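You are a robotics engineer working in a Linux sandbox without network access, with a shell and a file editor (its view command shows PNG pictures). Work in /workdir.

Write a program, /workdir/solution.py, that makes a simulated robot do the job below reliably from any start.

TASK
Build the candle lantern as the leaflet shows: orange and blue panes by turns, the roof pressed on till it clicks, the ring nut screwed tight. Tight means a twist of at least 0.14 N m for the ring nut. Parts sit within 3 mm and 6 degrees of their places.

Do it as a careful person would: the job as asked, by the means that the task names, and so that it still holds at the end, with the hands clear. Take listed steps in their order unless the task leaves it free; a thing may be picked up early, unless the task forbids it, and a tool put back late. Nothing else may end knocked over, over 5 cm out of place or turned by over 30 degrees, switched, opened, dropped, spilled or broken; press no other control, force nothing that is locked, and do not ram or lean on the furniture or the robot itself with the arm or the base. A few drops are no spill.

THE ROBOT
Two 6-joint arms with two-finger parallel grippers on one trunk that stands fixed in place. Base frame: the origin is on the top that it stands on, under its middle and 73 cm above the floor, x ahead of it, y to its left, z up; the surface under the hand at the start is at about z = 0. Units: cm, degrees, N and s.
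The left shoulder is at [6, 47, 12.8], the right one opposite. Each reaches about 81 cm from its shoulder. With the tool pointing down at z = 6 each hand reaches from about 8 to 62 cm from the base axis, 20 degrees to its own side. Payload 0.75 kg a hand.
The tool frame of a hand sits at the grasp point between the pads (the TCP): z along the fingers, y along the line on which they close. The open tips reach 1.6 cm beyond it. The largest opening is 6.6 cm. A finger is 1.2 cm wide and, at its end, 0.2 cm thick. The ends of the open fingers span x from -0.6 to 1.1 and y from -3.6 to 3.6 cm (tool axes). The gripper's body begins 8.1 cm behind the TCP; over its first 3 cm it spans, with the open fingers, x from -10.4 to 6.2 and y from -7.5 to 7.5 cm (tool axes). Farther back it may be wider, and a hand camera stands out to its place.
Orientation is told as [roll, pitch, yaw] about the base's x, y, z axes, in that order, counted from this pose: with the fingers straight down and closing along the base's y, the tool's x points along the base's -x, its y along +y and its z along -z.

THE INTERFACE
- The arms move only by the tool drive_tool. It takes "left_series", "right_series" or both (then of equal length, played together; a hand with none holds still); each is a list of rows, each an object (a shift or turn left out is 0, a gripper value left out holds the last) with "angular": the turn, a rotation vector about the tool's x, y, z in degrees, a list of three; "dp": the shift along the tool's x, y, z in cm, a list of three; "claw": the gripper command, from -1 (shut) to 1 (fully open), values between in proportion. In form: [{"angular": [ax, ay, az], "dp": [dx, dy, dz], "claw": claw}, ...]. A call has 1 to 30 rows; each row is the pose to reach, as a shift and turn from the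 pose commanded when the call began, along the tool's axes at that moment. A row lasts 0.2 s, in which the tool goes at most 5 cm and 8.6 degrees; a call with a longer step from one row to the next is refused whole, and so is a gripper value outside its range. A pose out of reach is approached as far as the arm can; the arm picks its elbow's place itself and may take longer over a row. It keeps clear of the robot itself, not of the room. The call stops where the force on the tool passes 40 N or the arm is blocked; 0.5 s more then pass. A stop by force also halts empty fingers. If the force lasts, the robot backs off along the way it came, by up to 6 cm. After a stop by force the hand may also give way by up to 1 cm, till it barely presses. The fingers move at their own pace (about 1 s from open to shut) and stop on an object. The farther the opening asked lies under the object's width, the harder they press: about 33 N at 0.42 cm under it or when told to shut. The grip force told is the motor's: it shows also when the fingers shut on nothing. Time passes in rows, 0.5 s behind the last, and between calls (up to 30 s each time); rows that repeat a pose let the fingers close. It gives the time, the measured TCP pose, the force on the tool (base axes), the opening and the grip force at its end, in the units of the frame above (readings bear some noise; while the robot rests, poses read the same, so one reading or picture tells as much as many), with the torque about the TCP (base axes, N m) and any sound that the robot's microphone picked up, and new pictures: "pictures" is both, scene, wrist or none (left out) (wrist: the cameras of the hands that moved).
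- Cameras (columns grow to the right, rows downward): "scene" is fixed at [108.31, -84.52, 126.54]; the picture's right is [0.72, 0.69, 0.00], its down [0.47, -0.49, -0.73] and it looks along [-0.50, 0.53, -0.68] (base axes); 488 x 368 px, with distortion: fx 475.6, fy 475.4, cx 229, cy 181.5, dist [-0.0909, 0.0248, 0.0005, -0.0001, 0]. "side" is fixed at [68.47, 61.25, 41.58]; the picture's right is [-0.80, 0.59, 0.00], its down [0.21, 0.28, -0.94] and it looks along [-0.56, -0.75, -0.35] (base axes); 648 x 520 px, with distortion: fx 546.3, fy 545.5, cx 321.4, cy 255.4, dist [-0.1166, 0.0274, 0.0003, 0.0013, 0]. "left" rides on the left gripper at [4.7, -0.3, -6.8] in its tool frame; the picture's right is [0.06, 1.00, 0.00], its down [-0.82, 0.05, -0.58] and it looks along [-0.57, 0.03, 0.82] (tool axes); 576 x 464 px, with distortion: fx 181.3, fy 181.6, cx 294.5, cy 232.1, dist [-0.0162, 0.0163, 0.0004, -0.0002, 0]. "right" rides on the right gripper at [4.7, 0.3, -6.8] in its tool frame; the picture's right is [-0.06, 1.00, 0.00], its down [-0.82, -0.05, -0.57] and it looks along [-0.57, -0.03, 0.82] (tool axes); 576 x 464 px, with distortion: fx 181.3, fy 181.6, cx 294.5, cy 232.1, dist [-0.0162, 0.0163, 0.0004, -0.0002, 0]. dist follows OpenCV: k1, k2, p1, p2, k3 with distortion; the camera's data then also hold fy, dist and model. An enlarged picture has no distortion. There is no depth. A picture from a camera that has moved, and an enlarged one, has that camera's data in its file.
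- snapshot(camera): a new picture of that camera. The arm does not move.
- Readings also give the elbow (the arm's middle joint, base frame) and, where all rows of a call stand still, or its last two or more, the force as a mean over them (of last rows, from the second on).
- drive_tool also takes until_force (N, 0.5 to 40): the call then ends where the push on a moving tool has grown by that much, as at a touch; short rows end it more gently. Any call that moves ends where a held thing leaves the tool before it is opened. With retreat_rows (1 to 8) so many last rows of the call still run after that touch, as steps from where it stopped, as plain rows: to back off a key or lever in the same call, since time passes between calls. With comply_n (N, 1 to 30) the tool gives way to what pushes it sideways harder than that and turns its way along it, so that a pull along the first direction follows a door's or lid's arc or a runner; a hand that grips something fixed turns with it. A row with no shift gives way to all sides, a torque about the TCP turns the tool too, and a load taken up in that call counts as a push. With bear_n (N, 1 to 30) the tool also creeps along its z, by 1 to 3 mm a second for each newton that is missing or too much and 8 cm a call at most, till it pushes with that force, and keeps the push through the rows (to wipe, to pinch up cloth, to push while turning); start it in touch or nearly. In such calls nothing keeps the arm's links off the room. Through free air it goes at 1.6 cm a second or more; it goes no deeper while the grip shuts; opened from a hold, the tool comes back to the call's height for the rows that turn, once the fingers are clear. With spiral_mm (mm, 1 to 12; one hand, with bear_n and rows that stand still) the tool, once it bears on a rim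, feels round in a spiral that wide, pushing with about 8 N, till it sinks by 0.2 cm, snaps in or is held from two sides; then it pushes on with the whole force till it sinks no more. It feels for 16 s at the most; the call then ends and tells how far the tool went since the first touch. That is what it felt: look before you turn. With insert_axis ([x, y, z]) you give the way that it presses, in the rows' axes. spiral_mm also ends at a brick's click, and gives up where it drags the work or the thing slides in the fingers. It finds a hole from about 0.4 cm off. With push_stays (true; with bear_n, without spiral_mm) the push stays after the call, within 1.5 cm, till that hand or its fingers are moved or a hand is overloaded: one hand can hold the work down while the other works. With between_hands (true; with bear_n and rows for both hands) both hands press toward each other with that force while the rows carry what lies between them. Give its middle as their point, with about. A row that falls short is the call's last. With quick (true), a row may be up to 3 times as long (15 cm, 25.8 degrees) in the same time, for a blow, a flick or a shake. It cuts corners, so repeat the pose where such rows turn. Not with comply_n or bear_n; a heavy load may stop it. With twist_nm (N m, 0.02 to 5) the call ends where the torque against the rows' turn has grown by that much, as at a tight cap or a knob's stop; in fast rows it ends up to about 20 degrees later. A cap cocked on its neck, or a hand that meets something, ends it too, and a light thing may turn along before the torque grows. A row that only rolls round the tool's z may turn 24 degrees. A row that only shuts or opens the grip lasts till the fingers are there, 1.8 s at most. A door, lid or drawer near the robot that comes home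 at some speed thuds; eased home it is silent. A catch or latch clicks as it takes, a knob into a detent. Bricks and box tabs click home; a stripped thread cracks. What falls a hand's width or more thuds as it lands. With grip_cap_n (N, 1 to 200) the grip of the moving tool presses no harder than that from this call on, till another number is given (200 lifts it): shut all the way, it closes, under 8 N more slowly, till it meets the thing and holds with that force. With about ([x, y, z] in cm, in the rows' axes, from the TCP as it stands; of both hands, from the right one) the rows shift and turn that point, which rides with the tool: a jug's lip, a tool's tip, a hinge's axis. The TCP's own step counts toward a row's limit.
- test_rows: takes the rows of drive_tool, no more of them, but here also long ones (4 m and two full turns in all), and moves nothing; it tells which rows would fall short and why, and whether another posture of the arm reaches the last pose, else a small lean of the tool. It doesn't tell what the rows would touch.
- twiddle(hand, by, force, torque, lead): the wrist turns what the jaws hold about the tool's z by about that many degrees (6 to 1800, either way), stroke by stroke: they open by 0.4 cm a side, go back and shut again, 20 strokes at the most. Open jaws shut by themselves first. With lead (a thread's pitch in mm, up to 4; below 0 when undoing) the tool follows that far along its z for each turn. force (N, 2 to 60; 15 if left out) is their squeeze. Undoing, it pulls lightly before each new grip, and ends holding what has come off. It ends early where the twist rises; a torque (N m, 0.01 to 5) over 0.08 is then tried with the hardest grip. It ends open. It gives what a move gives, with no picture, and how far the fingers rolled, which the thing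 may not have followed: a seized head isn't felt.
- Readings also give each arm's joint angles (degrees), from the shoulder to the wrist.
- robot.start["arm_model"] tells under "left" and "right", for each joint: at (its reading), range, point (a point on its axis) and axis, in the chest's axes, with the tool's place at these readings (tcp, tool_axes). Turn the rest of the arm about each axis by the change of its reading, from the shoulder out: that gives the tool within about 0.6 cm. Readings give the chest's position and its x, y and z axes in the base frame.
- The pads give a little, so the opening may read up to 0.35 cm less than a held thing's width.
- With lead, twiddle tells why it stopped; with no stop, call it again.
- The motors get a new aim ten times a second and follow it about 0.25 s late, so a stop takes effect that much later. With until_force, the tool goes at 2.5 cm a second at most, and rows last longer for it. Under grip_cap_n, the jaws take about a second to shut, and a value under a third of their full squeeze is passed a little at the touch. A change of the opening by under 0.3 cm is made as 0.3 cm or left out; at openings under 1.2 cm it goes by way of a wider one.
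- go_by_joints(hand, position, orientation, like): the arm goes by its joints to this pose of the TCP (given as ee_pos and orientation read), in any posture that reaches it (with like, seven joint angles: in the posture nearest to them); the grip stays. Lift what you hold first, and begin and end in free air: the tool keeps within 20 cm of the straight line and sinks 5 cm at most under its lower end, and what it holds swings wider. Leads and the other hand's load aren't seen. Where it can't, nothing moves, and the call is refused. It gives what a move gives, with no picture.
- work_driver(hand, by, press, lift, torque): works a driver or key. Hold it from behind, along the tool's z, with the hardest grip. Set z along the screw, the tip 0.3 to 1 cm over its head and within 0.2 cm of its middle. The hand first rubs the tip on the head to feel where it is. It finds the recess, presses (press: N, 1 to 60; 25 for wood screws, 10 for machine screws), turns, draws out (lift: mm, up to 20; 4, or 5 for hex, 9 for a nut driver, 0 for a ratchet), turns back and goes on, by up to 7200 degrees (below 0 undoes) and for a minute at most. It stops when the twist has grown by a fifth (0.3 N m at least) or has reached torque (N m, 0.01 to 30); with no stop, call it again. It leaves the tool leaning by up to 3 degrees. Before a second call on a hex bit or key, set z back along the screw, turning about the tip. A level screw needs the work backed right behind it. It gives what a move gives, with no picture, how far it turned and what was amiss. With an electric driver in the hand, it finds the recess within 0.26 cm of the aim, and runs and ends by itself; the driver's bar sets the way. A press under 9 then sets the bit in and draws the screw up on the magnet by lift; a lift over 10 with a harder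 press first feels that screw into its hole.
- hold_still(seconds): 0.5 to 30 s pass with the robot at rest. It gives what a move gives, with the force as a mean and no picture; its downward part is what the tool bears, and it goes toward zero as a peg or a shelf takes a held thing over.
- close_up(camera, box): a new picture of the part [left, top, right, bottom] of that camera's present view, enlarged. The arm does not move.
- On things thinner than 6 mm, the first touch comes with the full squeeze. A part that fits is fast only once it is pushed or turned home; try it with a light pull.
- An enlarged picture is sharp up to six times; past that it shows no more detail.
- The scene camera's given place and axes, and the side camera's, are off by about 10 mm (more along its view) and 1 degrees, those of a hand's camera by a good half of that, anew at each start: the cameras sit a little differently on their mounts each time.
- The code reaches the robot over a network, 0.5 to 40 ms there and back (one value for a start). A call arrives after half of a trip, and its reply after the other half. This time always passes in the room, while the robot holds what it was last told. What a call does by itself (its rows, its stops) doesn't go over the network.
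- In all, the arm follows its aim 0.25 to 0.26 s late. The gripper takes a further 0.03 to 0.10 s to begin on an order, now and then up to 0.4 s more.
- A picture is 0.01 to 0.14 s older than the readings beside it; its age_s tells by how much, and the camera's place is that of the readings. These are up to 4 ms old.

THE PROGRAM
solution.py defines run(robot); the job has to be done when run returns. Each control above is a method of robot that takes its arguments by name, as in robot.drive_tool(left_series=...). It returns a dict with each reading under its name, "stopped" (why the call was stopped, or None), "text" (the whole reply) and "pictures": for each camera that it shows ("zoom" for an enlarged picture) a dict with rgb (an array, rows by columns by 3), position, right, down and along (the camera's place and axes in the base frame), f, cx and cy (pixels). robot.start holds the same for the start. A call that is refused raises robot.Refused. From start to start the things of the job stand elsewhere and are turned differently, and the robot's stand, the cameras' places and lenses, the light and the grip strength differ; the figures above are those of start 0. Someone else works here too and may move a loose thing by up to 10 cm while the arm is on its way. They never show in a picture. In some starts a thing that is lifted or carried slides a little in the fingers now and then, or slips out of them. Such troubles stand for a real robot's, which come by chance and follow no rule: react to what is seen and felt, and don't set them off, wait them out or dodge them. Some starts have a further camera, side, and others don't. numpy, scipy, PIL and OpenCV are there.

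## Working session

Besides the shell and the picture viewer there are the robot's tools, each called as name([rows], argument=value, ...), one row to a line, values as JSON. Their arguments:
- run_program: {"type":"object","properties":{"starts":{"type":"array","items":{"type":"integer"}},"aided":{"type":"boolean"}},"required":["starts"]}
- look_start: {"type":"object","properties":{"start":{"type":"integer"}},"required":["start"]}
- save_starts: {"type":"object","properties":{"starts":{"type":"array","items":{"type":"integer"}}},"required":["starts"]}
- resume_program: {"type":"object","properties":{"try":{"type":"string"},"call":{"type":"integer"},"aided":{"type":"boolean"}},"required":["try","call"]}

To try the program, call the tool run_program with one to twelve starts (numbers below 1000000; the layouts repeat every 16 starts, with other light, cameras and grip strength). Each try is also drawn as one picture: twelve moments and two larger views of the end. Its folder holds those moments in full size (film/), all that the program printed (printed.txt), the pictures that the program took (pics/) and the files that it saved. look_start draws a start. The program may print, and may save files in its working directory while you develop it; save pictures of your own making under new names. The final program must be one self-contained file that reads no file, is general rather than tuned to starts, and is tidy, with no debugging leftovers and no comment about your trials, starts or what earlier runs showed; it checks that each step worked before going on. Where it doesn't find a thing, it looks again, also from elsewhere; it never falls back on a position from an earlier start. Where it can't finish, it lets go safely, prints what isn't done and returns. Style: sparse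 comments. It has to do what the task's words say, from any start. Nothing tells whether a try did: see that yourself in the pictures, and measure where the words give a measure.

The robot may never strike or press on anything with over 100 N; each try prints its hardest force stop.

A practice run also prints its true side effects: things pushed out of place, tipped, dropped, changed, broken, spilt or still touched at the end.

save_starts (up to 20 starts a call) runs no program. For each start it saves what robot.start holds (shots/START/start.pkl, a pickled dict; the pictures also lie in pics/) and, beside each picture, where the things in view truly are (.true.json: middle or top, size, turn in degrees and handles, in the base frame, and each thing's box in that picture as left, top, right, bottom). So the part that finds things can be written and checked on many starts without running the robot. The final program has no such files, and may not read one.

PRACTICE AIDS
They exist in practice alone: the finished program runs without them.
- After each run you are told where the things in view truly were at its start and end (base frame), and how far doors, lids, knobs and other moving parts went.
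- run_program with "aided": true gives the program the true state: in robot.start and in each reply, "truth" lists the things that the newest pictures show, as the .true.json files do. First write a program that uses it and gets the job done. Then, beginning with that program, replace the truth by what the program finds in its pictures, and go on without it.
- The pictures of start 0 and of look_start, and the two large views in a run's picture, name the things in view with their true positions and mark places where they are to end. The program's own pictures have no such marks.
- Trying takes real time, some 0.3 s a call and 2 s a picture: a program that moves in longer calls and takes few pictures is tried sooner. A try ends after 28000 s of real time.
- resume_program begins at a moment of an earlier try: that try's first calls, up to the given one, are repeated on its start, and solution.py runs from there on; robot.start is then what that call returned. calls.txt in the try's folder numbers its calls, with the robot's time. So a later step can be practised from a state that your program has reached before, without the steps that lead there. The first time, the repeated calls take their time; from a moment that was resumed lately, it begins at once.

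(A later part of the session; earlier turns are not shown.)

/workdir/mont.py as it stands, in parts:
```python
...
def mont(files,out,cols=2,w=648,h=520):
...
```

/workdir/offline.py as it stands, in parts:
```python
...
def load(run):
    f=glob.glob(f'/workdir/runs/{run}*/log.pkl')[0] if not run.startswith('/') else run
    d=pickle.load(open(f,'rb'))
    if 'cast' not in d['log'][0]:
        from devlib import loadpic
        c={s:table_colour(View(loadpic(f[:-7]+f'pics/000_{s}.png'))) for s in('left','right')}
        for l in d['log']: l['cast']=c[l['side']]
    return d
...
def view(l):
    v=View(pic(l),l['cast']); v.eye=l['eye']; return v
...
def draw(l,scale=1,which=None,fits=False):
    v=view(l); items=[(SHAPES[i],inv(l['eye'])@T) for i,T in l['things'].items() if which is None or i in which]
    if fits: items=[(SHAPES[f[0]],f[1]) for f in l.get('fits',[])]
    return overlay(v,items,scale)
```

```bash
cd /workdir && cat src/g_scene.py src/h_job.py
```

```text
# ---------------------------------------------------------------- the bench: seeing things and moving among them

NUDGED = (0.3, 0.3, 0.02, 0.1, 0.1, 2.5)
ROUGH = (1.5, 1.5, 0.03, 0.15, 0.15, 8.0)


class Bench:
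    def __init__(self, robot):
        self.belief = belief = Belief()
        self.hands = self.left, self.right = Hand(robot, 'left', belief), Hand(robot, 'right', belief)
        self.left.other, self.right.other = self.right, self.left
        self.frame = Thing(belief, 'frame', 'green', FRAME, FRAME_BULK)
        self.holder = Thing(belief, 'candle holder', 'brass', HOLDER, HOLDER_BULK)
        self.candle = Thing(belief, 'candle', 'wax', CANDLE, CANDLE_BULK)
        self.roof = Thing(belief, 'roof', 'green', ROOF, ROOF_BULK)
        self.nut = Thing(belief, 'ring nut', 'brass', NUT, NUT_BULK)
        self.panes = {colour: [Thing(belief, colour + ' pane', colour, PANE, PANE) for _ in range(3)]
                      for colour in ('orange', 'blue')}
        self.racks = {colour: Thing(belief, 'rack', None, RACK, RACK) for colour in self.panes}
        self.things = [self.frame, self.holder, self.candle, *self.panes['orange'], *self.panes['blue'],
                       self.roof, self.nut, *self.racks.values()]
        self.floor = 12.5
        self.random = np.random.default_rng(0)

    # ---- seeing

    def screens(self, view, thing):
        """A test for points, in the camera's axes, that something other than the thing hides."""
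        hand = view.hand
        solids = hand.body(view.q, view.opening)[:1] + view.other + [(FIXTURES, np.eye(4))]
        solids += [(t.shape, t.pose) for t in self.things if t.found and t is not thing]
        eye = hand.eye(view.q)[0]
        solids = [(solid, inv(T) @ eye) for solid, T in solids]

        def hidden(points):
            result = np.zeros(len(points), bool)
            for solid, T in solids:
                rays, middle = points @ T[:3, :3].T, solid.middle - T[:3, 3]
                near = norm(np.cross(rays, middle), axis=1) < solid.radius * norm(rays, axis=1)
                if near.any():
                    result[near] |= solid.hides(T[:3, 3], apply(T, points[near]))
            return result
        return hidden

    def match(self, thing, view):
        """Fit the thing's outline in a view. Gives the fit, its surprise and the arguments for the update."""
        T, spread, H = self.belief.predict(view.hand.eye(view.q), thing.linearised())
        middle = thing.shape.middle
        scale = view.f / max(apply(T, middle)[2], 3.0)
        about = adjoint(pose(-middle))
        doubt = np.sqrt(np.diag(about @ spread @ about.T))
        turning = np.radians(norm(doubt[3:])) * thing.shape.radius * scale
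        start, reach = T, 2 * np.hypot(norm(doubt[:3]) * scale, turning)
        if reach > 25:
            start, reach = overlap_shift(view, thing.shape, T, view.colour(thing.colour), 1.5 * reach)[0], np.clip(turning, 12, 30)
        fit = fit_outline(view, thing.shape, start, view.contrast(thing.colour), self.screens(view, thing), T, spread, reach)
        shift = unscrew(inv(T) @ fit.pose)
        return fit, np.sqrt(shift @ np.linalg.solve(spread, shift)), (H, spread, shift, fit.information)

    def observe(self, thing, view):
        fit, surprise, update = self.match(thing, view)
        if fit.share < 0.55 or surprise > 6:
            return False
        self.belief.update(*update)
        return True

    def look_at(self, hand, *things, margin=0.8):
        points = np.vstack([apply(t.pose, t.bulk.points) for t in things])
        return hand.look((points[:, None] + margin * np.vstack([np.eye(3), -np.eye(3)])).reshape(-1, 3))

    # ---- moving

    def obstacles(self, hand, ignore=()):
        other = hand.other
        solids = [(FIXTURES, np.eye(4)), (LEAFLET, np.eye(4))] + (other.body() if other not in ignore else [])
        return solids + [(t.bulk, t.pose) for t in self.things if t.found and t is not hand.held and t not in ignore]

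    def clearance(self, hand, q, obstacles, opening=None, table=True, enough=6.0):
        parts = hand.body(q, opening)[:3]
        if hand.held:
            parts.append((hand.held.bulk, parts[0][1] @ hand.held.place.value))
        least = enough
        for part, T in parts:
            points, middle = apply(T, part.skin), apply(T, part.middle)
            if table or part is PALM:
                least = min(least, points[:, 2].min() - self.floor)
            for solid, S in obstacles:
                centre = apply(S, solid.middle)
                if norm(centre - middle) < solid.radius + part.radius + least:
                    near = points[norm(points - centre, axis=1) < solid.radius + max(least, 0)]
                    if len(near):
                        least = min(least, solid.distance(apply(inv(S), near)).min())
        return least

    def route(self, hand, goal, margin=2.5):
        """Joint waypoints to the goal that keep clear of everything known, or None."""
        obstacles = self.obstacles(hand)
        ends = [(q, self.clearance(hand, q, obstacles)) for q in (hand.q, goal)]
        lever = np.array([0.8, 0.8, 0.6, 0.35, 0.35, 0.18])

        @lru_cache(maxsize=None)
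        def free(a, b):
            a, b, share = np.array(a), np.array(b), 0.0
            while share <= 1:
                q = a + (b - a) * share
                need = min([margin] + [gap - 0.25 + 0.2 * norm((q - end) * lever) for end, gap in ends])
                gap = self.clearance(hand, q, obstacles)
                if gap < need:
                    return False
                share += max(gap - need, 0.7) / max(norm((b - a) * lever), 1e-3)
            return True

        def raised(q):
            T = hand.pose_at(q)
            inward = toward(q[0] + 180)
            options = [q] + [hand.joints_for(pose(Z * up + inward * back) @ T)
                             for up, back in ((4, 0), (9, 0), (9, 5), (15, 0), (15, 7), (21, 4), (21, 12))]
            return [q for q in options if q is not None]

        detours = [None] + [np.r_[hand.rest[0] - hand.sign * swing, hand.rest[1:5], (hand.q[5] + goal[5]) / 2]
                            for swing in (0, 25, 50)]
        paths = [[hand.q, a] + ([] if via is None else [via]) + [b, goal]
                 for a in raised(hand.q) for via in detours for b in raised(goal)]
        paths.sort(key=lambda path: norm(np.diff(path, axis=0) * lever, axis=1).sum())
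        return next((path[1:] for path in paths if all(free(tuple(a), tuple(b)) for a, b in zip(path, path[1:]))), None)

    def go(self, hand, goal):
        path = self.route(hand, goal)
        other = hand.other
        if path is None and norm(other.q - other.rest) > 10:
            away = self.route(other, other.rest)
            if away is not None:
                other.follow(away)
                path = self.route(hand, goal)
        if path is None:
            raise Trouble(f'no free way for the {hand.side} arm')
        hand.follow(path)

    def park(self, hand):
        if norm(hand.q - hand.rest) > 10:
            self.go(hand, hand.rest)

    def vantage(self, hand, point, distance, azimuth, elevation, lean=(0, 0, 0)):
        """Joint angles that put the camera there, with the point in the free part of its picture."""
        eye = point + distance * (np.cos(np.radians(elevation)) * toward(azimuth) + np.sin(np.radians(elevation)) * Z)
        bearing = 90 - elevation
        R = down(azimuth + 180) @ turn(Y, np.clip(bearing, 35, 58) - bearing) @ turn(lean, 1)
        return hand.joints_for(pose(eye - R @ hand.lens[:3, 3], R))

    # ---- calibration

    def calibrate(self, count=7):
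        """Look at the frame from many sides to learn the joints' offsets and the cameras' mounts."""
        frame, views = self.frame, []
        for hand in self.hands[::-1]:
            self.park(hand.other)
            for _ in range(count):
                self.go(hand, self.most_telling(hand))
                view = self.look_at(hand, frame, margin=1.5 if any(v.hand is hand for v in views) else 4)
                if self.observe(frame, view):
                    views.append(view)
        for hand in self.hands:
            hand.forget_calibration()
        frame.doubt(ROUGH, keep=0.0)
        postures = [hand.q for hand in self.hands]
        for view in views:
            view.hand.stand(view.q)
            self.observe(frame, view)
        for hand, q in zip(self.hands, postures):
            hand.stand(q)

    def most_telling(self, hand):
        corners, obstacles = apply(self.frame.pose, FRAME_BULK.points), self.obstacles(hand)
        middle, options = apply(self.frame.pose, FRAME.middle), []
        for _ in range(250):
            q = self.vantage(hand, middle, self.random.uniform(20, 32), self.random.uniform(0, 360),
                             self.random.uniform(35, 75), self.random.uniform(-1, 1, 3) * [15, 15, 35])
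            if q is not None and abs(q[3]) < 45 and hand.first.inside(hand.pixels(corners, q), 25).all():
                spread = self.belief.predict(hand.eye(q), self.frame.linearised())[1]
                gain = np.linalg.slogdet(spread + np.diag(WOBBLE ** 2))[1]
                options.append((gain - 0.004 * norm(q - hand.q), q))
        for _, q in sorted(options, key=lambda option: -option[0]):
            if self.clearance(hand, q, obstacles) > 3.5:
                return q
        raise Trouble(f'the {hand.side} camera cannot get near the frame')


# ---------------------------------------------------------------- handling

IN_HAND = (0.25, 0.08, 0.25, 1.2, 4.0, 1.2)
SLIPPED = (0.8, 0.1, 0.8, 1.5, 14.0, 2.0)
CLEAR_OF_FRAME = FRAME_TOP + 1.2


def from_above(height, yaws, x=0.0):
    return [pose((x, 0, height), down(yaw)) for yaw in yaws]


class Handler(Bench):
    def nearer(self, thing):
        return self.left if thing.pose[1, 3] > 0 else self.right

    def gap(self, hand, path, ignore=(), opening=None):
        obstacles = self.obstacles(hand, (*ignore, hand.other))
        return min(self.clearance(hand, q, obstacles, opening, table=False) for q in path[::-2])

    def best_grasp(self, hand, thing, grasps, opening, rise, ignore=()):
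        """The grasp, in the thing's axes, that has the most room; None if none will do."""
        options = []
        for grasp in grasps:
            T = thing.pose @ grasp
            path = hand.line(pose(Z * rise) @ T, T)
            if path is not None:
                gap = self.gap(hand, path, (thing, *ignore), opening)
                if gap > 0.3:
                    options.append((min(gap, 3.0) - abs(path[0, 5]) / 150, grasp))
        return max(options, key=lambda option: option[0])[1] if options else None

    def sight(self, hand, thing, doubt=NUDGED):
        thing.doubt(doubt)
        return self.observe(thing, self.look_at(hand, thing, margin=1.5))

    def approach(self, hand, thing, grasps, opening, rise=6.5):
        """Bring the open fingers round a thing, with a last look from just above it."""
        hand.grip(opening)
        grasp = self.best_grasp(hand, thing, grasps, opening, rise)
        if grasp is None:
            raise Trouble(f'no room to grasp the {thing.name}')
        self.go(hand, hand.joints_for(pose(Z * rise) @ thing.pose @ grasp, bend=10.0))
        if not self.sight(hand, thing):
            raise Trouble(f'the {thing.name} is not where it was')
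        T = thing.pose @ grasp
        hand.slide(pose(Z * 2.8) @ T)
        hand.slide(T, 1.0)
        hand.settle(T, tolerance=(0.08, 0.08, 0.15, 1.2, 1.2, 1.5), tries=4)

    def pick(self, hand, part, grasps, width, lift):
        self.approach(hand, part, grasps, min(width + (1.8 if width < 1 else 2.2), OPEN))
        hand.grip(0)
        if not width - 0.45 < hand.opening < width + 0.3:
            raise Trouble(f'the fingers missed the {part.name}')
        held = inv(hand.pose) @ part.pose
        grip_point = apply(inv(held), (0, 0, 0))[2] * Z
        held[1, 3] -= apply(held, grip_point)[1]
        part.put(hand, held, IN_HAND)
        hand.held = part
        hand.slide(pose(Z * lift) @ hand.pose)

    def release(self, hand, parent, opening, rise):
        part, hand.held = hand.held, None
        part.put(parent, part.pose if parent is None else inv(parent.pose) @ part.pose, NUDGED)
        hand.grip(opening)
        hand.slide(pose(Z * rise) @ hand.pose)

    # ---- the frame has to stand within reach of the arm that works on it

    def bring(self, hand, reach):
        frame = self.frame
        here, shoulder = frame.pose[:3, 3] * [1, 1, 0], hand.arm.shoulder * [1, 1, 0]
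        if norm(here - shoulder) < reach + 1 and norm(here) > 15:
            return
        loose = [t for t in self.things if t.found and t.parent is None and t is not frame]
        points = np.vstack([FIXTURES.skin] + [apply(t.pose, t.bulk.skin) for t in loose])
        points = apply(inv(frame.pose), points[points[:, 2] < FRAME_TOP] * [1, 1, 0] + 0.5 * Z)
        room = min(1.5, FRAME_BULK.distance(points).min() - 0.1)

        def cost(spot):
            return 0.3 * norm(spot - here) + 0.3 * abs(spot[0] - 18) + 3 * max(norm(spot - shoulder) - reach, 0)

        spots = [np.array([x, y, 0.0]) for x in range(16, 34) for y in range(-16, 17)]
        for spot in sorted((spot for spot in spots if norm(spot - shoulder) < reach + 2), key=cost):
            shift = frame.pose[:3, :3].T @ (spot - here)
            if all(FRAME_BULK.distance(points - shift * s).min() > room for s in np.linspace(1, 0, 12)):
                if self.drag(spot - here):
                    return
        raise Trouble('no free place for the frame')

    def drag(self, shift):
        frame, options = self.frame, []
        inside = [t for t in self.things if t.parent is frame]
        glazed = [round(heading(t.place.value[:3, 3]) / 60) % 6 for t in inside if t.shape is PANE]
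        for hand, side, yaw in product(self.hands, set(range(6)) - set(glazed), (90, -90)):
            grasp = spin(Z, 60 * side) @ pose((6.02, 0, RAIL_TOP + 0.6), down(yaw))
            T = frame.pose @ grasp
            paths = [hand.line(a, b, 3.0) for a, b in ((pose(Z * 6.5) @ T, T), (T, pose(shift) @ T),
                                                       (pose(shift) @ T, pose(shift + Z * 4) @ T))]
            if all(path is not None for path in paths):
                path = np.vstack(paths)
                gap = self.gap(hand, path, (frame, *inside), 2.0)
                if gap > 1.0:
                    options.append((min(gap, 3) + min(path[:, 2].min(), 60) / 15 - np.abs(path[:, 5]).max() / 200, hand, grasp))
        if not options:
            return False
        _, hand, grasp = max(options, key=lambda option: option[0])
        self.park(hand.other)
        self.approach(hand, frame, [grasp], 2.0)
        hand.grip(0)
        start = hand.pose
        hand.follow(hand.line(pose(Z * 0.15) @ start, pose(shift + Z * 0.15) @ start), 0.8)
        frame.put(None, pose((hand.pose - start)[:3, 3] * [1, 1, 0]) @ frame.pose, NUDGED)
        hand.grip(2.0)
        hand.slide(pose(Z * 4) @ hand.pose)
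        if not self.sight(hand, frame, (0.6, 0.6, 0.02, 0.1, 0.1, 5)):
            raise Trouble('the frame is not where it was put')
        return True

    # ---- fitting a held part

    def best_seat(self, hand, seats, held, rise, ignore):
        """Of the part's equal poses in the frame, the one that suits the hand best."""
        options = []
        for seat in seats:
            T = self.frame.pose @ seat @ inv(held)
            path = hand.line(pose(Z * rise) @ T, T, 2.0)
            if path is not None:
                gap = self.gap(hand, path, ignore, 3.0)
                if gap > 0.5:
                    options.append((min(gap, 3.0) - abs(path[0, 5]) / 150, seat, path))
        if not options:
            raise Trouble(f'the {hand.side} arm has no room over the frame')
        return max(options, key=lambda option: option[0])[1:]

    def post_watcher(self, hand, part, T, path):
        """Put the idle hand where its camera sees the part at T, out of the working hand's way."""
        watcher, points = hand.other, apply(T, part.shape.skin)
        middle = apply(T, part.shape.middle)
        screens = hand.body(path[0])[:2] + [(FIXTURES, np.eye(4))]
        screens += [(t.shape, t.pose) for t in self.things if t.found and t is not part]
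        obstacles = self.obstacles(watcher, (hand,)) + hand.body(path[0]) + hand.body(path[-1])
        wanted = np.vstack([points, apply(self.frame.pose, FRAME_BULK.points)])
        options = []
        for distance, azimuth, elevation in product((24, 30), range(-10, 135, 12), (18, 32)):
            q = self.vantage(watcher, middle, distance, watcher.sign * azimuth, elevation)
            if q is None or not watcher.first.inside(watcher.pixels(points, q), 10).all():
                continue
            eye = watcher.eye(q)[0][:3, 3]
            hidden = np.any([solid.hides(apply(inv(S), eye), apply(inv(S), points))
                             for solid, S in screens + watcher.body(q, OPEN)[:1]], axis=0)
            way = (eye - middle) / distance
            score = 1 - hidden.mean() + 0.5 * watcher.first.inside(watcher.pixels(wanted, q)).mean()
            score += min(abs(way @ T[:3, 1]), 0.7) * (part.shape is PANE) - 0.004 * distance - 0.001 * norm(q - watcher.q)
            options.append((score, q))
        for _, q in sorted(options, key=lambda option: -option[0]):
            if self.clearance(watcher, q, obstacles) > 3.5:
                if watcher.opening < OPEN - 0.3:
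                    watcher.grip(OPEN)
                self.go(watcher, q)
                return
        raise Trouble('no place from which to watch')

    def measure(self, hand):
        """See the held part and the frame from both hands."""
        part, seen = hand.held, 0
        part.doubt(IN_HAND)
        self.frame.doubt(NUDGED)
        for looker in (hand.other, hand):
            view = self.look_at(looker, part, self.frame)
            self.observe(self.frame, view)
            seen += self.observe(part, view)
        return seen

    def aim(self, hand, seat, height, settle=True):
        """Hold the part that far over its seat."""
        held = hand.held.place.value
        T = pose(Z * height) @ self.frame.pose @ seat @ inv(held)
        if norm(T[:3, 3] - hand.pose[:3, 3]) > 0.4 or norm(rotvec(T @ inv(hand.pose))) > 2:
            hand.slide(T, 1.2)
        if settle:
            hand.settle(T, held[:3, 3])
```

```bash
cd /workdir && cat dev.py offline.py solution.py mont.py
```

```text
# dev harness: loads src/*, adds truth helpers and logging
import glob,pickle,time,sys,traceback
for _f in sorted(glob.glob('/workdir/src/[a-z]_*.py')): exec(compile(open(_f).read(),_f,'exec'))
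np.set_printoptions(suppress=True,linewidth=200,precision=2)
NAMES={'frame':'lantern frame','candle holder':'candle holder','candle':'short candle','roof':'lantern roof','ring nut':'ring nut','orange pane':'orange pane','blue pane':'blue pane','rack':'pane holder'}
def truth_pose(t):
    n=t['name']; x,y,z=t['centre']; z0=t['foot_top_z'][0]
    if n in('lantern frame','lantern roof'): return flat(x,y,t['yaw']+90,z0)
    if n=='ring nut':
        d=toward(t['yaw']-90); return pose(np.array([x,y,1.35])-2.45*d,np.c_[np.cross(Z,d),Z,d])
    if n=='pane holder': return flat(x,y,t['yaw']+90,0)
    return flat(x,y,t['yaw'],z0)
def all_truth(reply,acc=None):
    return reply.get('truth') or []
def seed(b,truth,spread=(.2,.2,.03,.2,.2,2)):
    for th in b.things:
        c=[t for t in truth if t['name']==NAMES[th.name]]
        if 'pane' in th.name and th.name!='rack':
            c.sort(key=lambda t:t['centre'][1]); k=b.panes[th.colour].index(th); c=c[k:k+1]
        if th.name=='rack': c=[t for t in c if (t['centre'][1]<0)==(th is b.racks['orange'])]
        if c and not th.found: th.put(None,truth_pose(c[0]),spread)
    return [t.name for t in b.things if not t.found]
def layout_truth(robot):
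    # true places of everything at the start, from the saved layouts
    tr=robot.start['truth']; fr=[t for t in tr if t['name']=='lantern frame'][0]
    for n in range(16):
        out=[]
        import json
        for f in glob.glob(f'/workdir/shots/{n}/pics/*.true.json'):
            t=json.load(open(f)); t=t.get('things',t) if isinstance(t,dict) else t
            for x in t:
                if not any(o['name']==x['name'] and o['centre']==x['centre'] for o in out): out.append(x)
        if any(o['name']==fr['name'] and norm(np.subtract(o['centre'],fr['centre']))<.15 for o in out): return out
    return tr
class Tap:
    """Wraps robot: keeps the last truth and counts pictures."""
    def __init__(s,robot): s.r=robot; s.start=robot.start; s.Refused=robot.Refused; s.truth=robot.start.get('truth'); s.calls=0; s.last=robot.start
    def __getattr__(s,name):
        def f(**kw):
            r=getattr(s.r,name)(**kw); s.calls+=1; s.last=r
            if r.get('truth'): s.truth=r['truth']
            return r
        return f
LOG=[]
_view=Hand.view
def _logview(self,picture):
    v=_view(self,picture); b=Hand.bench
    v.index=len(LOG)
    LOG.append(dict(side=self.side,pic={k:(cv2.imencode('.png',np.asarray(x))[1] if k=='rgb' else x) for k,x in picture.items()},q=self.q,opening=self.opening,eye=self.eye()[0],tool=self.pose,
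        things={i:t.pose for i,t in enumerate(b.things) if t.found},truth=getattr(self.robot,'truth',None),other=(self.other.q,self.other.opening),cast=self.cast,call=self.robot.calls))
    return v
Hand.view=_logview
_match=Bench.match
VERB=[1]
def _logmatch(self,thing,view):
    t=time.process_time(); r=_match(self,thing,view); fit,sur,up=r
    LOG[view.index].setdefault('fits',[]).append((self.things.index(thing),fit.pose,fit.share,sur))
    if VERB[0]: print('  v%d %s %s share %.2f n %d surprise %.1f shift %s %.2fs'%(view.index,view.hand.side[0],thing.name,fit.share,fit.count,sur,up[2],time.process_time()-t))
    return r
Bench.match=_logmatch
_binit=Bench.__init__
def _init(self,robot):
    Hand.bench=self; _binit(self,robot)
Bench.__init__=_init
def dump(b):
    pickle.dump(dict(log=LOG,cal={h.side:(h.offsets.value,h.mount.value,h.lens) for h in b.hands}),open('log.pkl','wb'))
ARM=[]
_send=Hand.send
def _logsend(self,commands,**kw):
    try: return _send(self,commands,**kw)
    finally: ARM.append((self.side,self.aim.copy(),self.q.copy(),self.force,self.torque,self.held is not None,self.robot.calls,self.robot.last.get('text','')[:0]))
Hand.send=_logsend
def dump(b):
    pickle.dump(dict(log=LOG,arm=ARM,cal={h.side:(h.offsets.value,h.mount.value,h.lens,h.base.value) for h in b.hands}),open('log.pkl','wb'))
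def sound(robot):
    return [l for l in robot.last.get('text','').split('\n') if any(w in l.lower() for w in('sound','click','thud','crack','heard'))]
def rel(b,part): return unscrew(inv(b.frame.pose)@part.pose)
def true_rel(b,robot,name):
    fr=[t for t in robot.truth if t['name']=='lantern frame']
    return [(np.round(np.subtract(t['centre'],fr[0]['centre'])[:2],1).tolist(),t['foot_top_z'],t['tilt']) for t in robot.truth if t['name']==name and fr and norm(np.subtract(t['centre'],fr[0]['centre'])[:2])<8]
from dev import *
from devlib import overlay
from mont import mont
def load(run):
    f=glob.glob(f'/workdir/runs/{run}*/log.pkl')[0] if not run.startswith('/') else run
    d=pickle.load(open(f,'rb'))
    if 'cast' not in d['log'][0]:
        from devlib import loadpic
        c={s:table_colour(View(loadpic(f[:-7]+f'pics/000_{s}.png'))) for s in('left','right')}
        for l in d['log']: l['cast']=c[l['side']]
    return d
def pic(l):
    p=dict(l['pic']); p['rgb']=cv2.imdecode(p['rgb'],1); return p
def view(l):
    v=View(pic(l),l['cast']); v.eye=l['eye']; return v
SHAPES=[FRAME,HOLDER,CANDLE]+[PANE]*6+[ROOF,NUT,RACK,RACK]
def draw(l,scale=1,which=None,fits=False):
    v=view(l); items=[(SHAPES[i],inv(l['eye'])@T) for i,T in l['things'].items() if which is None or i in which]
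    if fits: items=[(SHAPES[f[0]],f[1]) for f in l.get('fits',[])]
    return overlay(v,items,scale)
import sys; sys.path.insert(0,'/workdir')
from dev import *
def fit(b,robot,hand,part,grasps,width,seats,entry,lift,travel):
    b.bring(hand,50 if part.shape is not PANE else 45)
    inside=[b.frame]+[t for t in b.things if t.parent is b.frame]
    rise=CLEAR_OF_FRAME-seats[0][2,3]
    seat,path=b.best_seat(hand,seats,inv(grasps[0]),rise,inside)
    b.post_watcher(hand,part,pose(Z*(entry+.6))@b.frame.pose@seat,path)
    b.pick(hand,part,grasps,width,lift); print(part.name,'opening',hand.opening,'call',robot.calls)
    seat,path=b.best_seat(hand,seats,part.place.value,rise,inside)
    b.go(hand,path[0]); b.measure(hand)
    if rise>entry+2:
        b.aim(hand,seat,rise,False); b.aim(hand,seat,entry+.6,False); b.measure(hand)
    b.aim(hand,seat,entry+.45); print('hover',unscrew(inv(b.frame.pose@seat)@part.pose),'held',unscrew(part.place.value@grasps[0])[:3],'call',robot.calls)
    print('dip',hand.dip(1.0),hand.force)
    T=pose(Z*(entry-travel))@b.frame.pose@seat@inv(part.place.value)
    hand.slide(T,.8); print('down',unscrew(inv(b.frame.pose@seat)@part.pose),hand.force,sound(robot))
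    if part.shape is not PANE:
        for d in(.7,1.4,2.1):
            hand.send([hand.command_for(hand.joints_for(pose(-Z*d)@T),np.array([0,1,0,0,0,0]))]*3); print('  press',d,unscrew(inv(b.frame.pose@seat)@part.pose)[:3],hand.force,sound(robot))
    b.release(hand,b.frame,width+.7,max(rise-entry+travel-3.5,3) if part.shape is not PANE else 3)
    part.place.value=seat; b.look_at(hand.other,b.frame); print('TRUE',true_rel(b,robot,NAMES[part.name]))
def run(robot):
    robot=Tap(robot); b=Handler(robot)
    try:
        VERB[0]=0
        seed(b,layout_truth(robot)); b.frame.doubt(ROUGH); b.floor=0
        for h in b.hands: h.synchronise()
        b.calibrate(); VERB[0]=1
        fit(b,robot,b.nearer(b.holder),b.holder,from_above(5.3,range(0,360,30)),2.88,[flat(0,0,y,FLOOR) for y in range(30,390,60)],1.5,4,1.5)
        fit(b,robot,b.nearer(b.candle),b.candle,from_above(5.3,range(0,360,30)),2.2,[flat(0,0,y,FLOOR+CUP_FLOOR) for y in range(30,390,60)],1.8,4,1.8)
        k0=int(round((heading(b.right.arm.shoulder-b.frame.pose[:3,3])-heading(b.frame.pose[:3,0]))/60))
        for n,c in enumerate(('orange','blue')):
            for i,p in enumerate(b.panes[c]):
                seats=[spin(Z,60*(k0+n+2*i))@flat(SLOT_APOTHEM,0,y,FLOOR) for y in(90,-90)]
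                fit(b,robot,b.nearer(p),p,from_above(9.8,(0,180)),.3,seats,10.1,11,8.1)
    except Exception: traceback.print_exc(file=sys.stdout)
    dump(b)
import sys,cv2,numpy as np
def mont(files,out,cols=2,w=648,h=520):
    ims=[]
    for f in files:
        i=cv2.imread(f) if isinstance(f,str) else f
        s=min(w/i.shape[1],h/i.shape[0])
        i=cv2.resize(i,None,fx=s,fy=s,interpolation=cv2.INTER_AREA if s<1 else cv2.INTER_CUBIC)
        c=np.zeros((h,w,3),np.uint8); c[:i.shape[0],:i.shape[1]]=i[:h,:w]
        if isinstance(f,str): cv2.putText(c,f.split('/')[-1],(3,14),0,0.5,(0,255,255),1)
        ims.append(c)
    while len(ims)%cols: ims.append(np.zeros((h,w,3),np.uint8))
    cv2.imwrite(out,np.vstack([np.hstack(ims[r:r+cols]) for r in range(0,len(ims),cols)]))
if __name__=='__main__':
    a=sys.argv
    mont(a[5:],a[1],int(a[2]),int(a[3]),int(a[4]))
```

```bash
cd /workdir && python mont.py tmp/m.png 2 700 540 start0/pics/000_scene.png start0/pics/000_side.png start0/pics/000_left.png start0/pics/000_right.png; cat devlib.py; ls runs runs/012_start3 | head -50; cat runs/012_start3/printed.txt | cut -c1-170 | head -90
```

```text
import glob,json,pickle
for _f in sorted(glob.glob('/workdir/src/[a-y]_*.py')): exec(compile(open(_f).read(),_f,'exec'))
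np.set_printoptions(suppress=True,linewidth=200,precision=3)
def loadpic(f):
    p=json.load(open(f[:-4]+'.json')); p['rgb']=cv2.imread(f)[...,::-1].copy(); return p
def overlay(view,items,scale=1,all_edges=False):
    im=cv2.resize(view.rgb[...,::-1].copy(),None,fx=scale,fy=scale,interpolation=cv2.INTER_CUBIC)
    for k,(solid,T) in enumerate(items):
        col=[(0,0,255),(255,0,255),(0,255,255),(255,255,0)][k%4]
        if all_edges:
            _,px,loops=solid.outlines(view,T)
            for l in loops: cv2.polylines(im,[np.round(((px[l]+.5)*scale-.5)*16).astype(np.int32)],True,col,1,cv2.LINE_AA,4)
        else:
            for p in solid.contour(view,T,3.0/scale)[1]:
                x,y=np.round((p+.5)*scale-.5).astype(int); im[min(y,im.shape[0]-1),min(x,im.shape[1]-1)]=col
    return im
def rectify(v,T,o,a,b,size=2.0,N=500,step=.2,gain=1.0):
    g=np.linspace(0,size,N); pts=np.array(o)+g[None,:,None]*np.array(a)+g[::-1,None,None]*np.array(b)
    px=v.project(apply(T,pts)).astype(np.float32); im=cv2.remap(v.rgb[...,::-1].copy(),px[...,0],px[...,1],cv2.INTER_CUBIC)
    im=cv2.convertScaleAbs(im,alpha=gain)
    for i,t in enumerate(np.arange(0,size+.01,step)):
        k=int(t/size*(N-1))
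        if i%2==0: cv2.putText(im,'%.1f'%(np.dot(o,a)+t),(k-10,N-4),0,.4,(0,255,255)); cv2.putText(im,'%.1f'%(np.dot(o,b)+t),(2,N-k+4),0,.4,(0,255,255))
        for u in np.arange(0,size+.01,step): cv2.circle(im,(k,N-1-int(u/size*(N-1))),1,(0,0,255),-1)
    return im
runs:
002_start0
003_start0
004_start0
005_start0
005_start5
006_start0
007_start13
007_start4
007_start7
008_start13
008_start4
008_start7
009_start1
009_start15
010_start7
011_start0
011_start12
011_start13
011_start15
011_start2
011_start5
011_start6
011_start9
012_start3

runs/012_start3:
calls.txt
film
film.png
log.pkl
pics
printed.txt
solution.py
  v14 r candle holder share 0.95 n 137 surprise 0.9 shift [-0.05 -0.22  0.03  0.03 -0.15 -0.92] 0.02s
candle holder opening 2.85 call 46
  v15 l frame share 0.98 n 398 surprise 1.9 shift [-0.12  0.01 -0.13 -0.03 -0.15 -0.17] 0.04s
  v15 l candle holder share 0.86 n 65 surprise 0.5 shift [ 0.01  0.05 -0.03  0.94 -0.89 -0.36] 0.03s
  v16 r frame share 0.99 n 385 surprise 1.5 shift [ 0.09 -0.    0.02  0.04  0.02  0.18] 0.03s
  v16 r candle holder share 0.82 n 78 surprise 1.3 shift [-0.02 -0.02  0.   -0.5  -0.06 -0.4 ] 0.02s
  v17 l frame share 0.90 n 469 surprise 1.8 shift [ 0.   -0.03 -0.04 -0.05 -0.07 -0.07] 0.05s
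  v17 l candle holder share 1.00 n 20 surprise 0.6 shift [ 0.03  0.   -0.05  1.21 -1.32 -0.17] 0.02s
  v18 r frame share 0.97 n 537 surprise 1.0 shift [ 0.02 -0.    0.02  0.02  0.09  0.02] 0.03s
  v18 r candle holder share 0.81 n 36 surprise 1.0 shift [-0.03 -0.    0.01 -1.17  0.73 -0.19] 0.02s
hover [ 0.01 -0.02  1.94  0.08 -0.75  0.09] held [-0.02  0.02  0.06] call 53
dip 0.8674329895564119 [-0.2 -0.4  0.6]
down [-0.   -0.02 -0.03 -0.06  0.08  0.03] [-1.2  0.2  6.6] []
  press 0.7 [ 0.01 -0.02 -0.04] [-2.9 -7.  17.6] []
  press 1.4 [ 0.18  0.09 -0.29] [-4.  -6.4 18.7] []
  press 2.1 [ 0.24  0.12 -0.41] [-3.7 -8.4 28.2] []
TRUE [([0.1, 0.1], [1.4, 6.6], 0)]
  v20 r frame share 0.99 n 455 surprise 0.9 shift [-0.01  0.01  0.04  0.03  0.07  0.16] 0.05s
  v21 r frame share 0.88 n 443 surprise 1.2 shift [ 0.02 -0.01  0.07  0.07 -0.1  -0.06] 0.04s
  v22 l candle share 0.97 n 111 surprise 1.2 shift [ 0.36 -0.07 -0.02 -0.15 -0.09  1.03] 0.02s
candle opening 2.01 call 88
  v23 r frame share 0.99 n 420 surprise 1.2 shift [ 0.12 -0.08  0.05  0.1   0.04 -0.16] 0.04s
  v23 r candle share 0.50 n 52 surprise 2.1 shift [ 0.14 -0.21 -0.49 -6.7  -4.02 -0.07] 0.02s
  v24 l frame share 0.99 n 336 surprise 1.8 shift [-0.1   0.11 -0.    0.01  0.1   0.07] 0.02s
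  v24 l candle share 0.84 n 45 surprise 0.2 shift [-0.02  0.04  0.06  0.28 -0.08 -0.04] 0.02s
  v25 r frame share 1.00 n 539 surprise 0.5 shift [-0.01 -0.   -0.01  0.01  0.02 -0.03] 0.06s
  v25 r candle share 0.60 n 43 surprise 2.8 shift [ 0.4  -0.54  0.06 -0.37 -0.04 -0.26] 0.03s
  v26 l frame share 0.99 n 446 surprise 0.8 shift [ 0.02  0.02 -0.01  0.01 -0.07 -0.01] 0.02s
  v26 l candle share 0.34 n 35 surprise 1.9 shift [ 0.    0.08 -0.06 -1.82  0.75 -1.17] 0.01s
hover [ 0.02 -0.03  2.1   0.09 -0.24  0.28] held [-0.56  0.06 -0.12] call 95
dip 0.2004865435231391 [ 1.1  0.7 17.8]
down [ 0.37 -0.64  1.8  -2.49 -0.83  0.02] [ 2.4 -4.1 22.1] []
  press 0.7 [ 0.51 -0.85  1.72] [ 2.3 -4.2 21.7] []
  press 1.4 [ 0.73 -1.18  1.54] [ 4.4 -6.1 23.1] []
  press 2.1 [ 0.93 -1.53  1.29] [  5.8 -11.5  27. ] []
TRUE [([4.2, -2.4], [1.3, 4.9], 105)]
  v28 r frame share 0.91 n 454 surprise 1.0 shift [-0.05  0.04 -0.02  0.07 -0.11  0.15] 0.05s
  v29 r frame share 0.87 n 409 surprise 0.5 shift [ 0.2  -0.04  0.02 -0.01 -0.02 -1.76] 0.05s
  v30 r orange pane share 0.60 n 87 surprise 1.6 shift [ 0.21  0.33  0.02  0.22 -0.02 -3.54] 0.02s
orange pane opening 0.19 call 134
  v31 l frame share 1.00 n 88 surprise 0.8 shift [-0.05 -0.08 -0.05 -0.11 -0.07 -0.62] 0.03s
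  v31 l orange pane share 0.00 n 0 surprise 0.0 shift [0. 0. 0. 0. 0. 0.] 0.00s
  v32 r frame share 0.98 n 359 surprise 1.8 shift [ 0.04  0.03 -0.02 -0.03  0.1   0.45] 0.02s
  v32 r orange pane share 0.77 n 57 surprise 2.1 shift [-0.02 -0.11 -0.64  0.39  3.63 -0.3 ] 0.02s
hover [ 0.07 -0.   10.58  0.02  0.11 -0.03] held [0.51 0.17 0.61] call 138
dip 0.7810764321760182 [ 0.8 -0.2  1. ]
down [ 0.5  -0.17  2.12 -0.29 -0.43  0.3 ] [-3.   1.8  4.2] []
TRUE [([-0.4, -5.7], [1.4, 11.4], 0)]
  v34 r orange pane share 0.85 n 123 surprise 1.0 shift [-0.01  0.04 -0.    0.06 -0.   -3.08] 0.02s
orange pane opening 0.19 call 154
  v35 l frame share 0.97 n 261 surprise 2.2 shift [ 0.41 -0.14 -0.13 -0.06 -0.24  1.12] 0.04s
  v35 l orange pane share 0.86 n 106 surprise 1.1 shift [-0.23  0.04 -0.05 -1.25 -0.83  0.58] 0.02s
  v36 r frame share 0.90 n 343 surprise 4.1 shift [-0.33  0.05 -0.    0.02  0.2  -0.49] 0.03s
  v36 r orange pane share 0.80 n 56 surprise 3.2 shift [ 0.03 -0.06 -0.03  0.6   0.25 -1.22] 0.02s
hover [ 0.02  0.01 10.38 -0.05 -0.18  0.05] held [-0.17 -0.08 -0.02] call 159
dip 0.9201857170222496 [-1.2 -2.4  0.1]
down [ 0.1  -0.05  2.08 -0.03 -0.02 -0.12] [2.7 4.6 0.7] []
TRUE [([-0.4, -5.7], [1.4, 11.4], 0), ([5.1, 2.6], [1.4, 11.4], 0)]
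  v38 r orange pane share 0.71 n 87 surprise 2.9 shift [-0.27  0.25 -0.03 -0.65  0.01 -3.33] 0.02s
orange pane opening 0.19 call 175
  v39 l frame share 0.96 n 244 surprise 1.3 shift [-0.27  0.02  0.03  0.11 -0.04 -0.61] 0.04s
  v39 l orange pane share 0.85 n 104 surprise 0.6 shift [ 0.04  0.07 -0.    0.17 -0.24  0.29] 0.02s
  v40 r frame share 0.95 n 241 surprise 2.3 shift [0.16 0.07 0.03 0.12 0.03 0.1 ] 0.02s
  v40 r orange pane share 0.91 n 57 surprise 2.4 shift [-0.06 -0.03  0.03 -0.3  -0.11 -0.77] 0.01s
hover [-0.03  0.03 10.43  0.11 -0.07 -0.08] held [-0.19 -0.06 -0.02] call 179
dip 0.9180286476393213 [ 0.  -3.1 -1. ]
down [ 0.   -0.    1.85 -0.07 -0.2   0.07] [0.8 0.6 2.8] []
TRUE [([-0.4, -5.7], [1.4, 11.4], 0), ([5.1, 2.6], [1.4, 11.4], 0), ([-4.9, 3.1], [1.4, 11.4], 0)]
  v42 r frame share 0.95 n 335 surprise 0.3 shift [-0.05  0.02  0.01 -0.01 -0.01  0.17] 0.05s
  v43 r frame share 0.93 n 327 surprise 0.4 shift [-0.12  0.04 -0.01 -0.04 -0.    1.42] 0.05s
  v44 l blue pane share 0.85 n 122 surprise 0.3 shift [ 0.09 -0.04 -0.    0.    0.01 -0.34] 0.02s
blue pane opening 0.19 call 211
  v45 r frame share 0.82 n 241 surprise 1.6 shift [-0.03 -0.08  0.12  0.13 -0.05 -0.14] 0.04s
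  v45 r blue pane share 0.85 n 104 surprise 0.5 shift [ 0.07 -0.06 -0.08  0.16 -0.07  0.07] 0.02s
  v46 l frame share 0.85 n 295 surprise 1.9 shift [ 0.1   0.12  0.04  0.07 -0.05 -0.03] 0.02s
  v46 l blue pane share 1.00 n 60 surprise 1.2 shift [-0.    0.02  0.   -0.23 -0.    0.04] 0.02s
hover [-0.01 -0.   10.36 -0.26 -0.32  0.06] held [-0.08 -0.   -0.05] call 218
dip 0.8421300572394195 [-1.   1.1  1. ]
down [-0.1  -0.08  3.06 -0.65  0.51 -0.2 ] [ 1.4 -2.7  8.4] []
TRUE [([4.8, -3.1], [4.5, 14.5], 0)]
  v48 l blue pane share 1.00 n 121 surprise 0.3 shift [ 0.08  0.   -0.    0.04  0.   -0.13] 0.02s
blue pane opening 0.19 call 235
  v49 r frame share 0.00 n 0 surprise 0.0 shift [0. 0. 0. 0. 0. 0.] 0.00s
  v49 r blue pane share 0.00 n 0 surprise 0.0 shift [0. 0. 0. 0. 0. 0.] 0.00s
  v50 l frame share 0.99 n 187 surprise 1.1 shift [ 0.08  0.1  -0.02  0.   -0.18 -0.04] 0.04s
  v50 l blue pane share 1.00 n 60 surprise 0.5 shift [ 0.05 -0.   -0.07  0.14 -1.12  0.65] 0.03s
hover [ 0.02 -0.   10.57 -0.18  0.16  0.09] held [-0.19  0.03  0.07] call 241
dip 0.9344898829524233 [-0.6  1.3 -0.9]
down [-0.08 -0.    2.04 -0.13  0.14  0.23] [ 1.4 -1.2  2. ] []
TRUE [([4.8, -3.1], [4.4, 14.5], 1), ([0.1, 5.7], [1.4, 11.4], 0)]
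```

View /workdir/tmp/m.png

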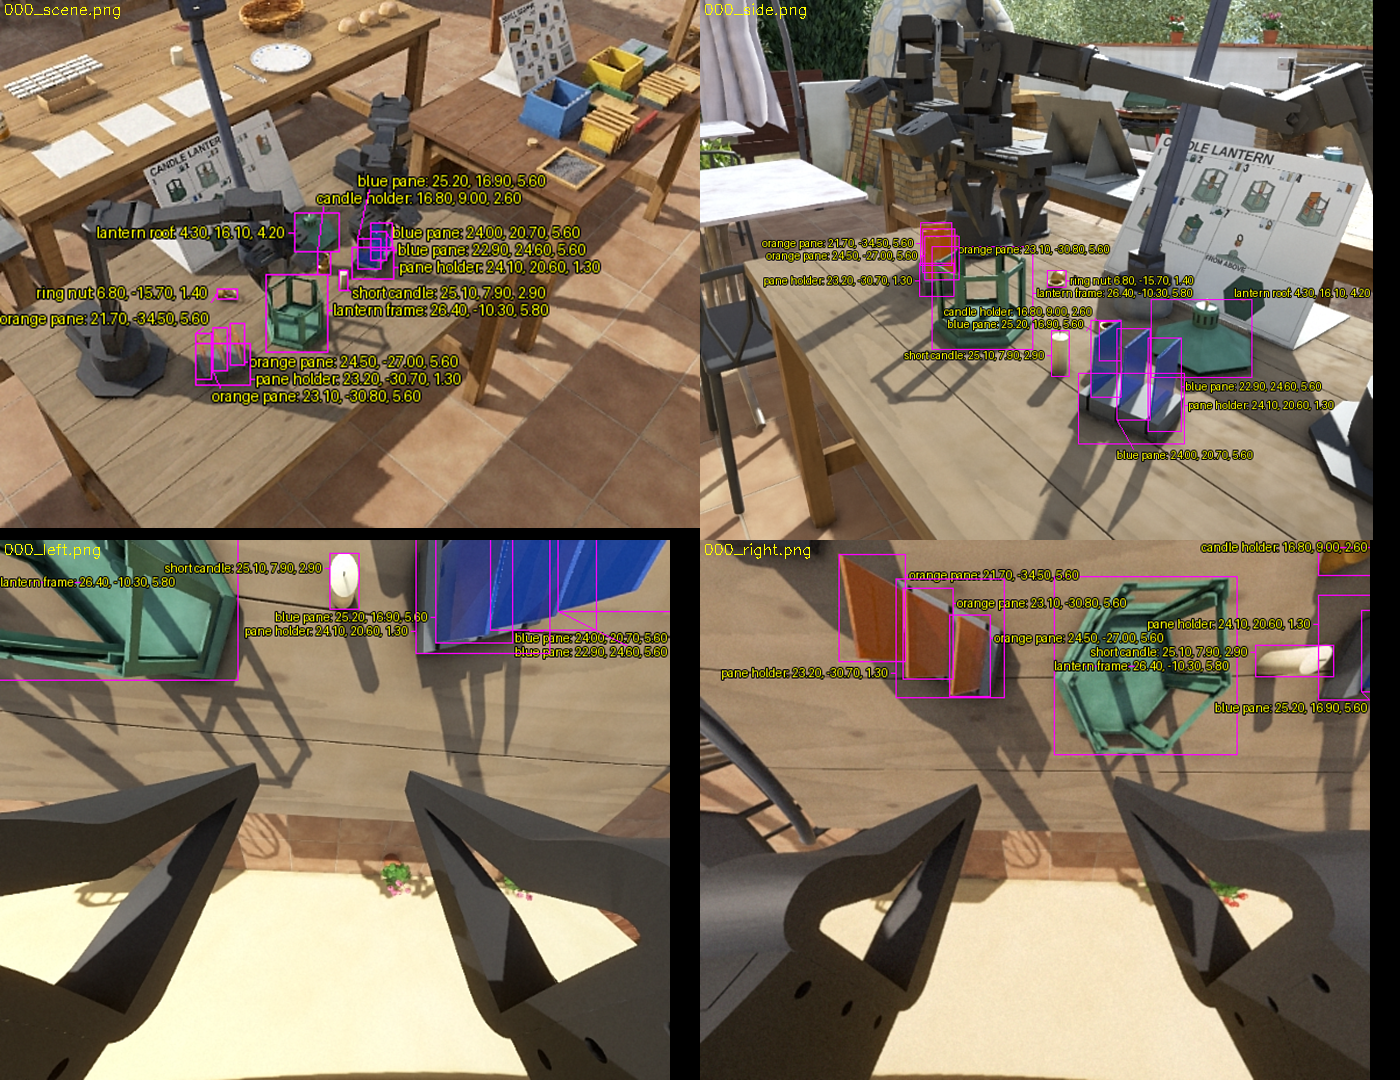

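```bash
cd /workdir && cat > tmp/v.py <<'E'
import sys; sys.path.insert(0,'/workdir')
from offline import *
d=load(sys.argv[1]); L=d['log']
ims=[]
for i in map(int,sys.argv[3:]):
    im=draw(L[i],1,fits=sys.argv[2]=='f') if sys.argv[2]!='n' else view(L[i]).rgb[...,::-1].copy()
    cv2.putText(im,f"v{i} {L[i]['side']}",(3,14),0,.5,(0,255,255)); ims.append(im)
mont(ims,'tmp/m.png',3 if len(ims)>4 else 2,576,464)
E
python tmp/v.py 012 f 22 23 24 25 26 17
```

```text
(no output)
```

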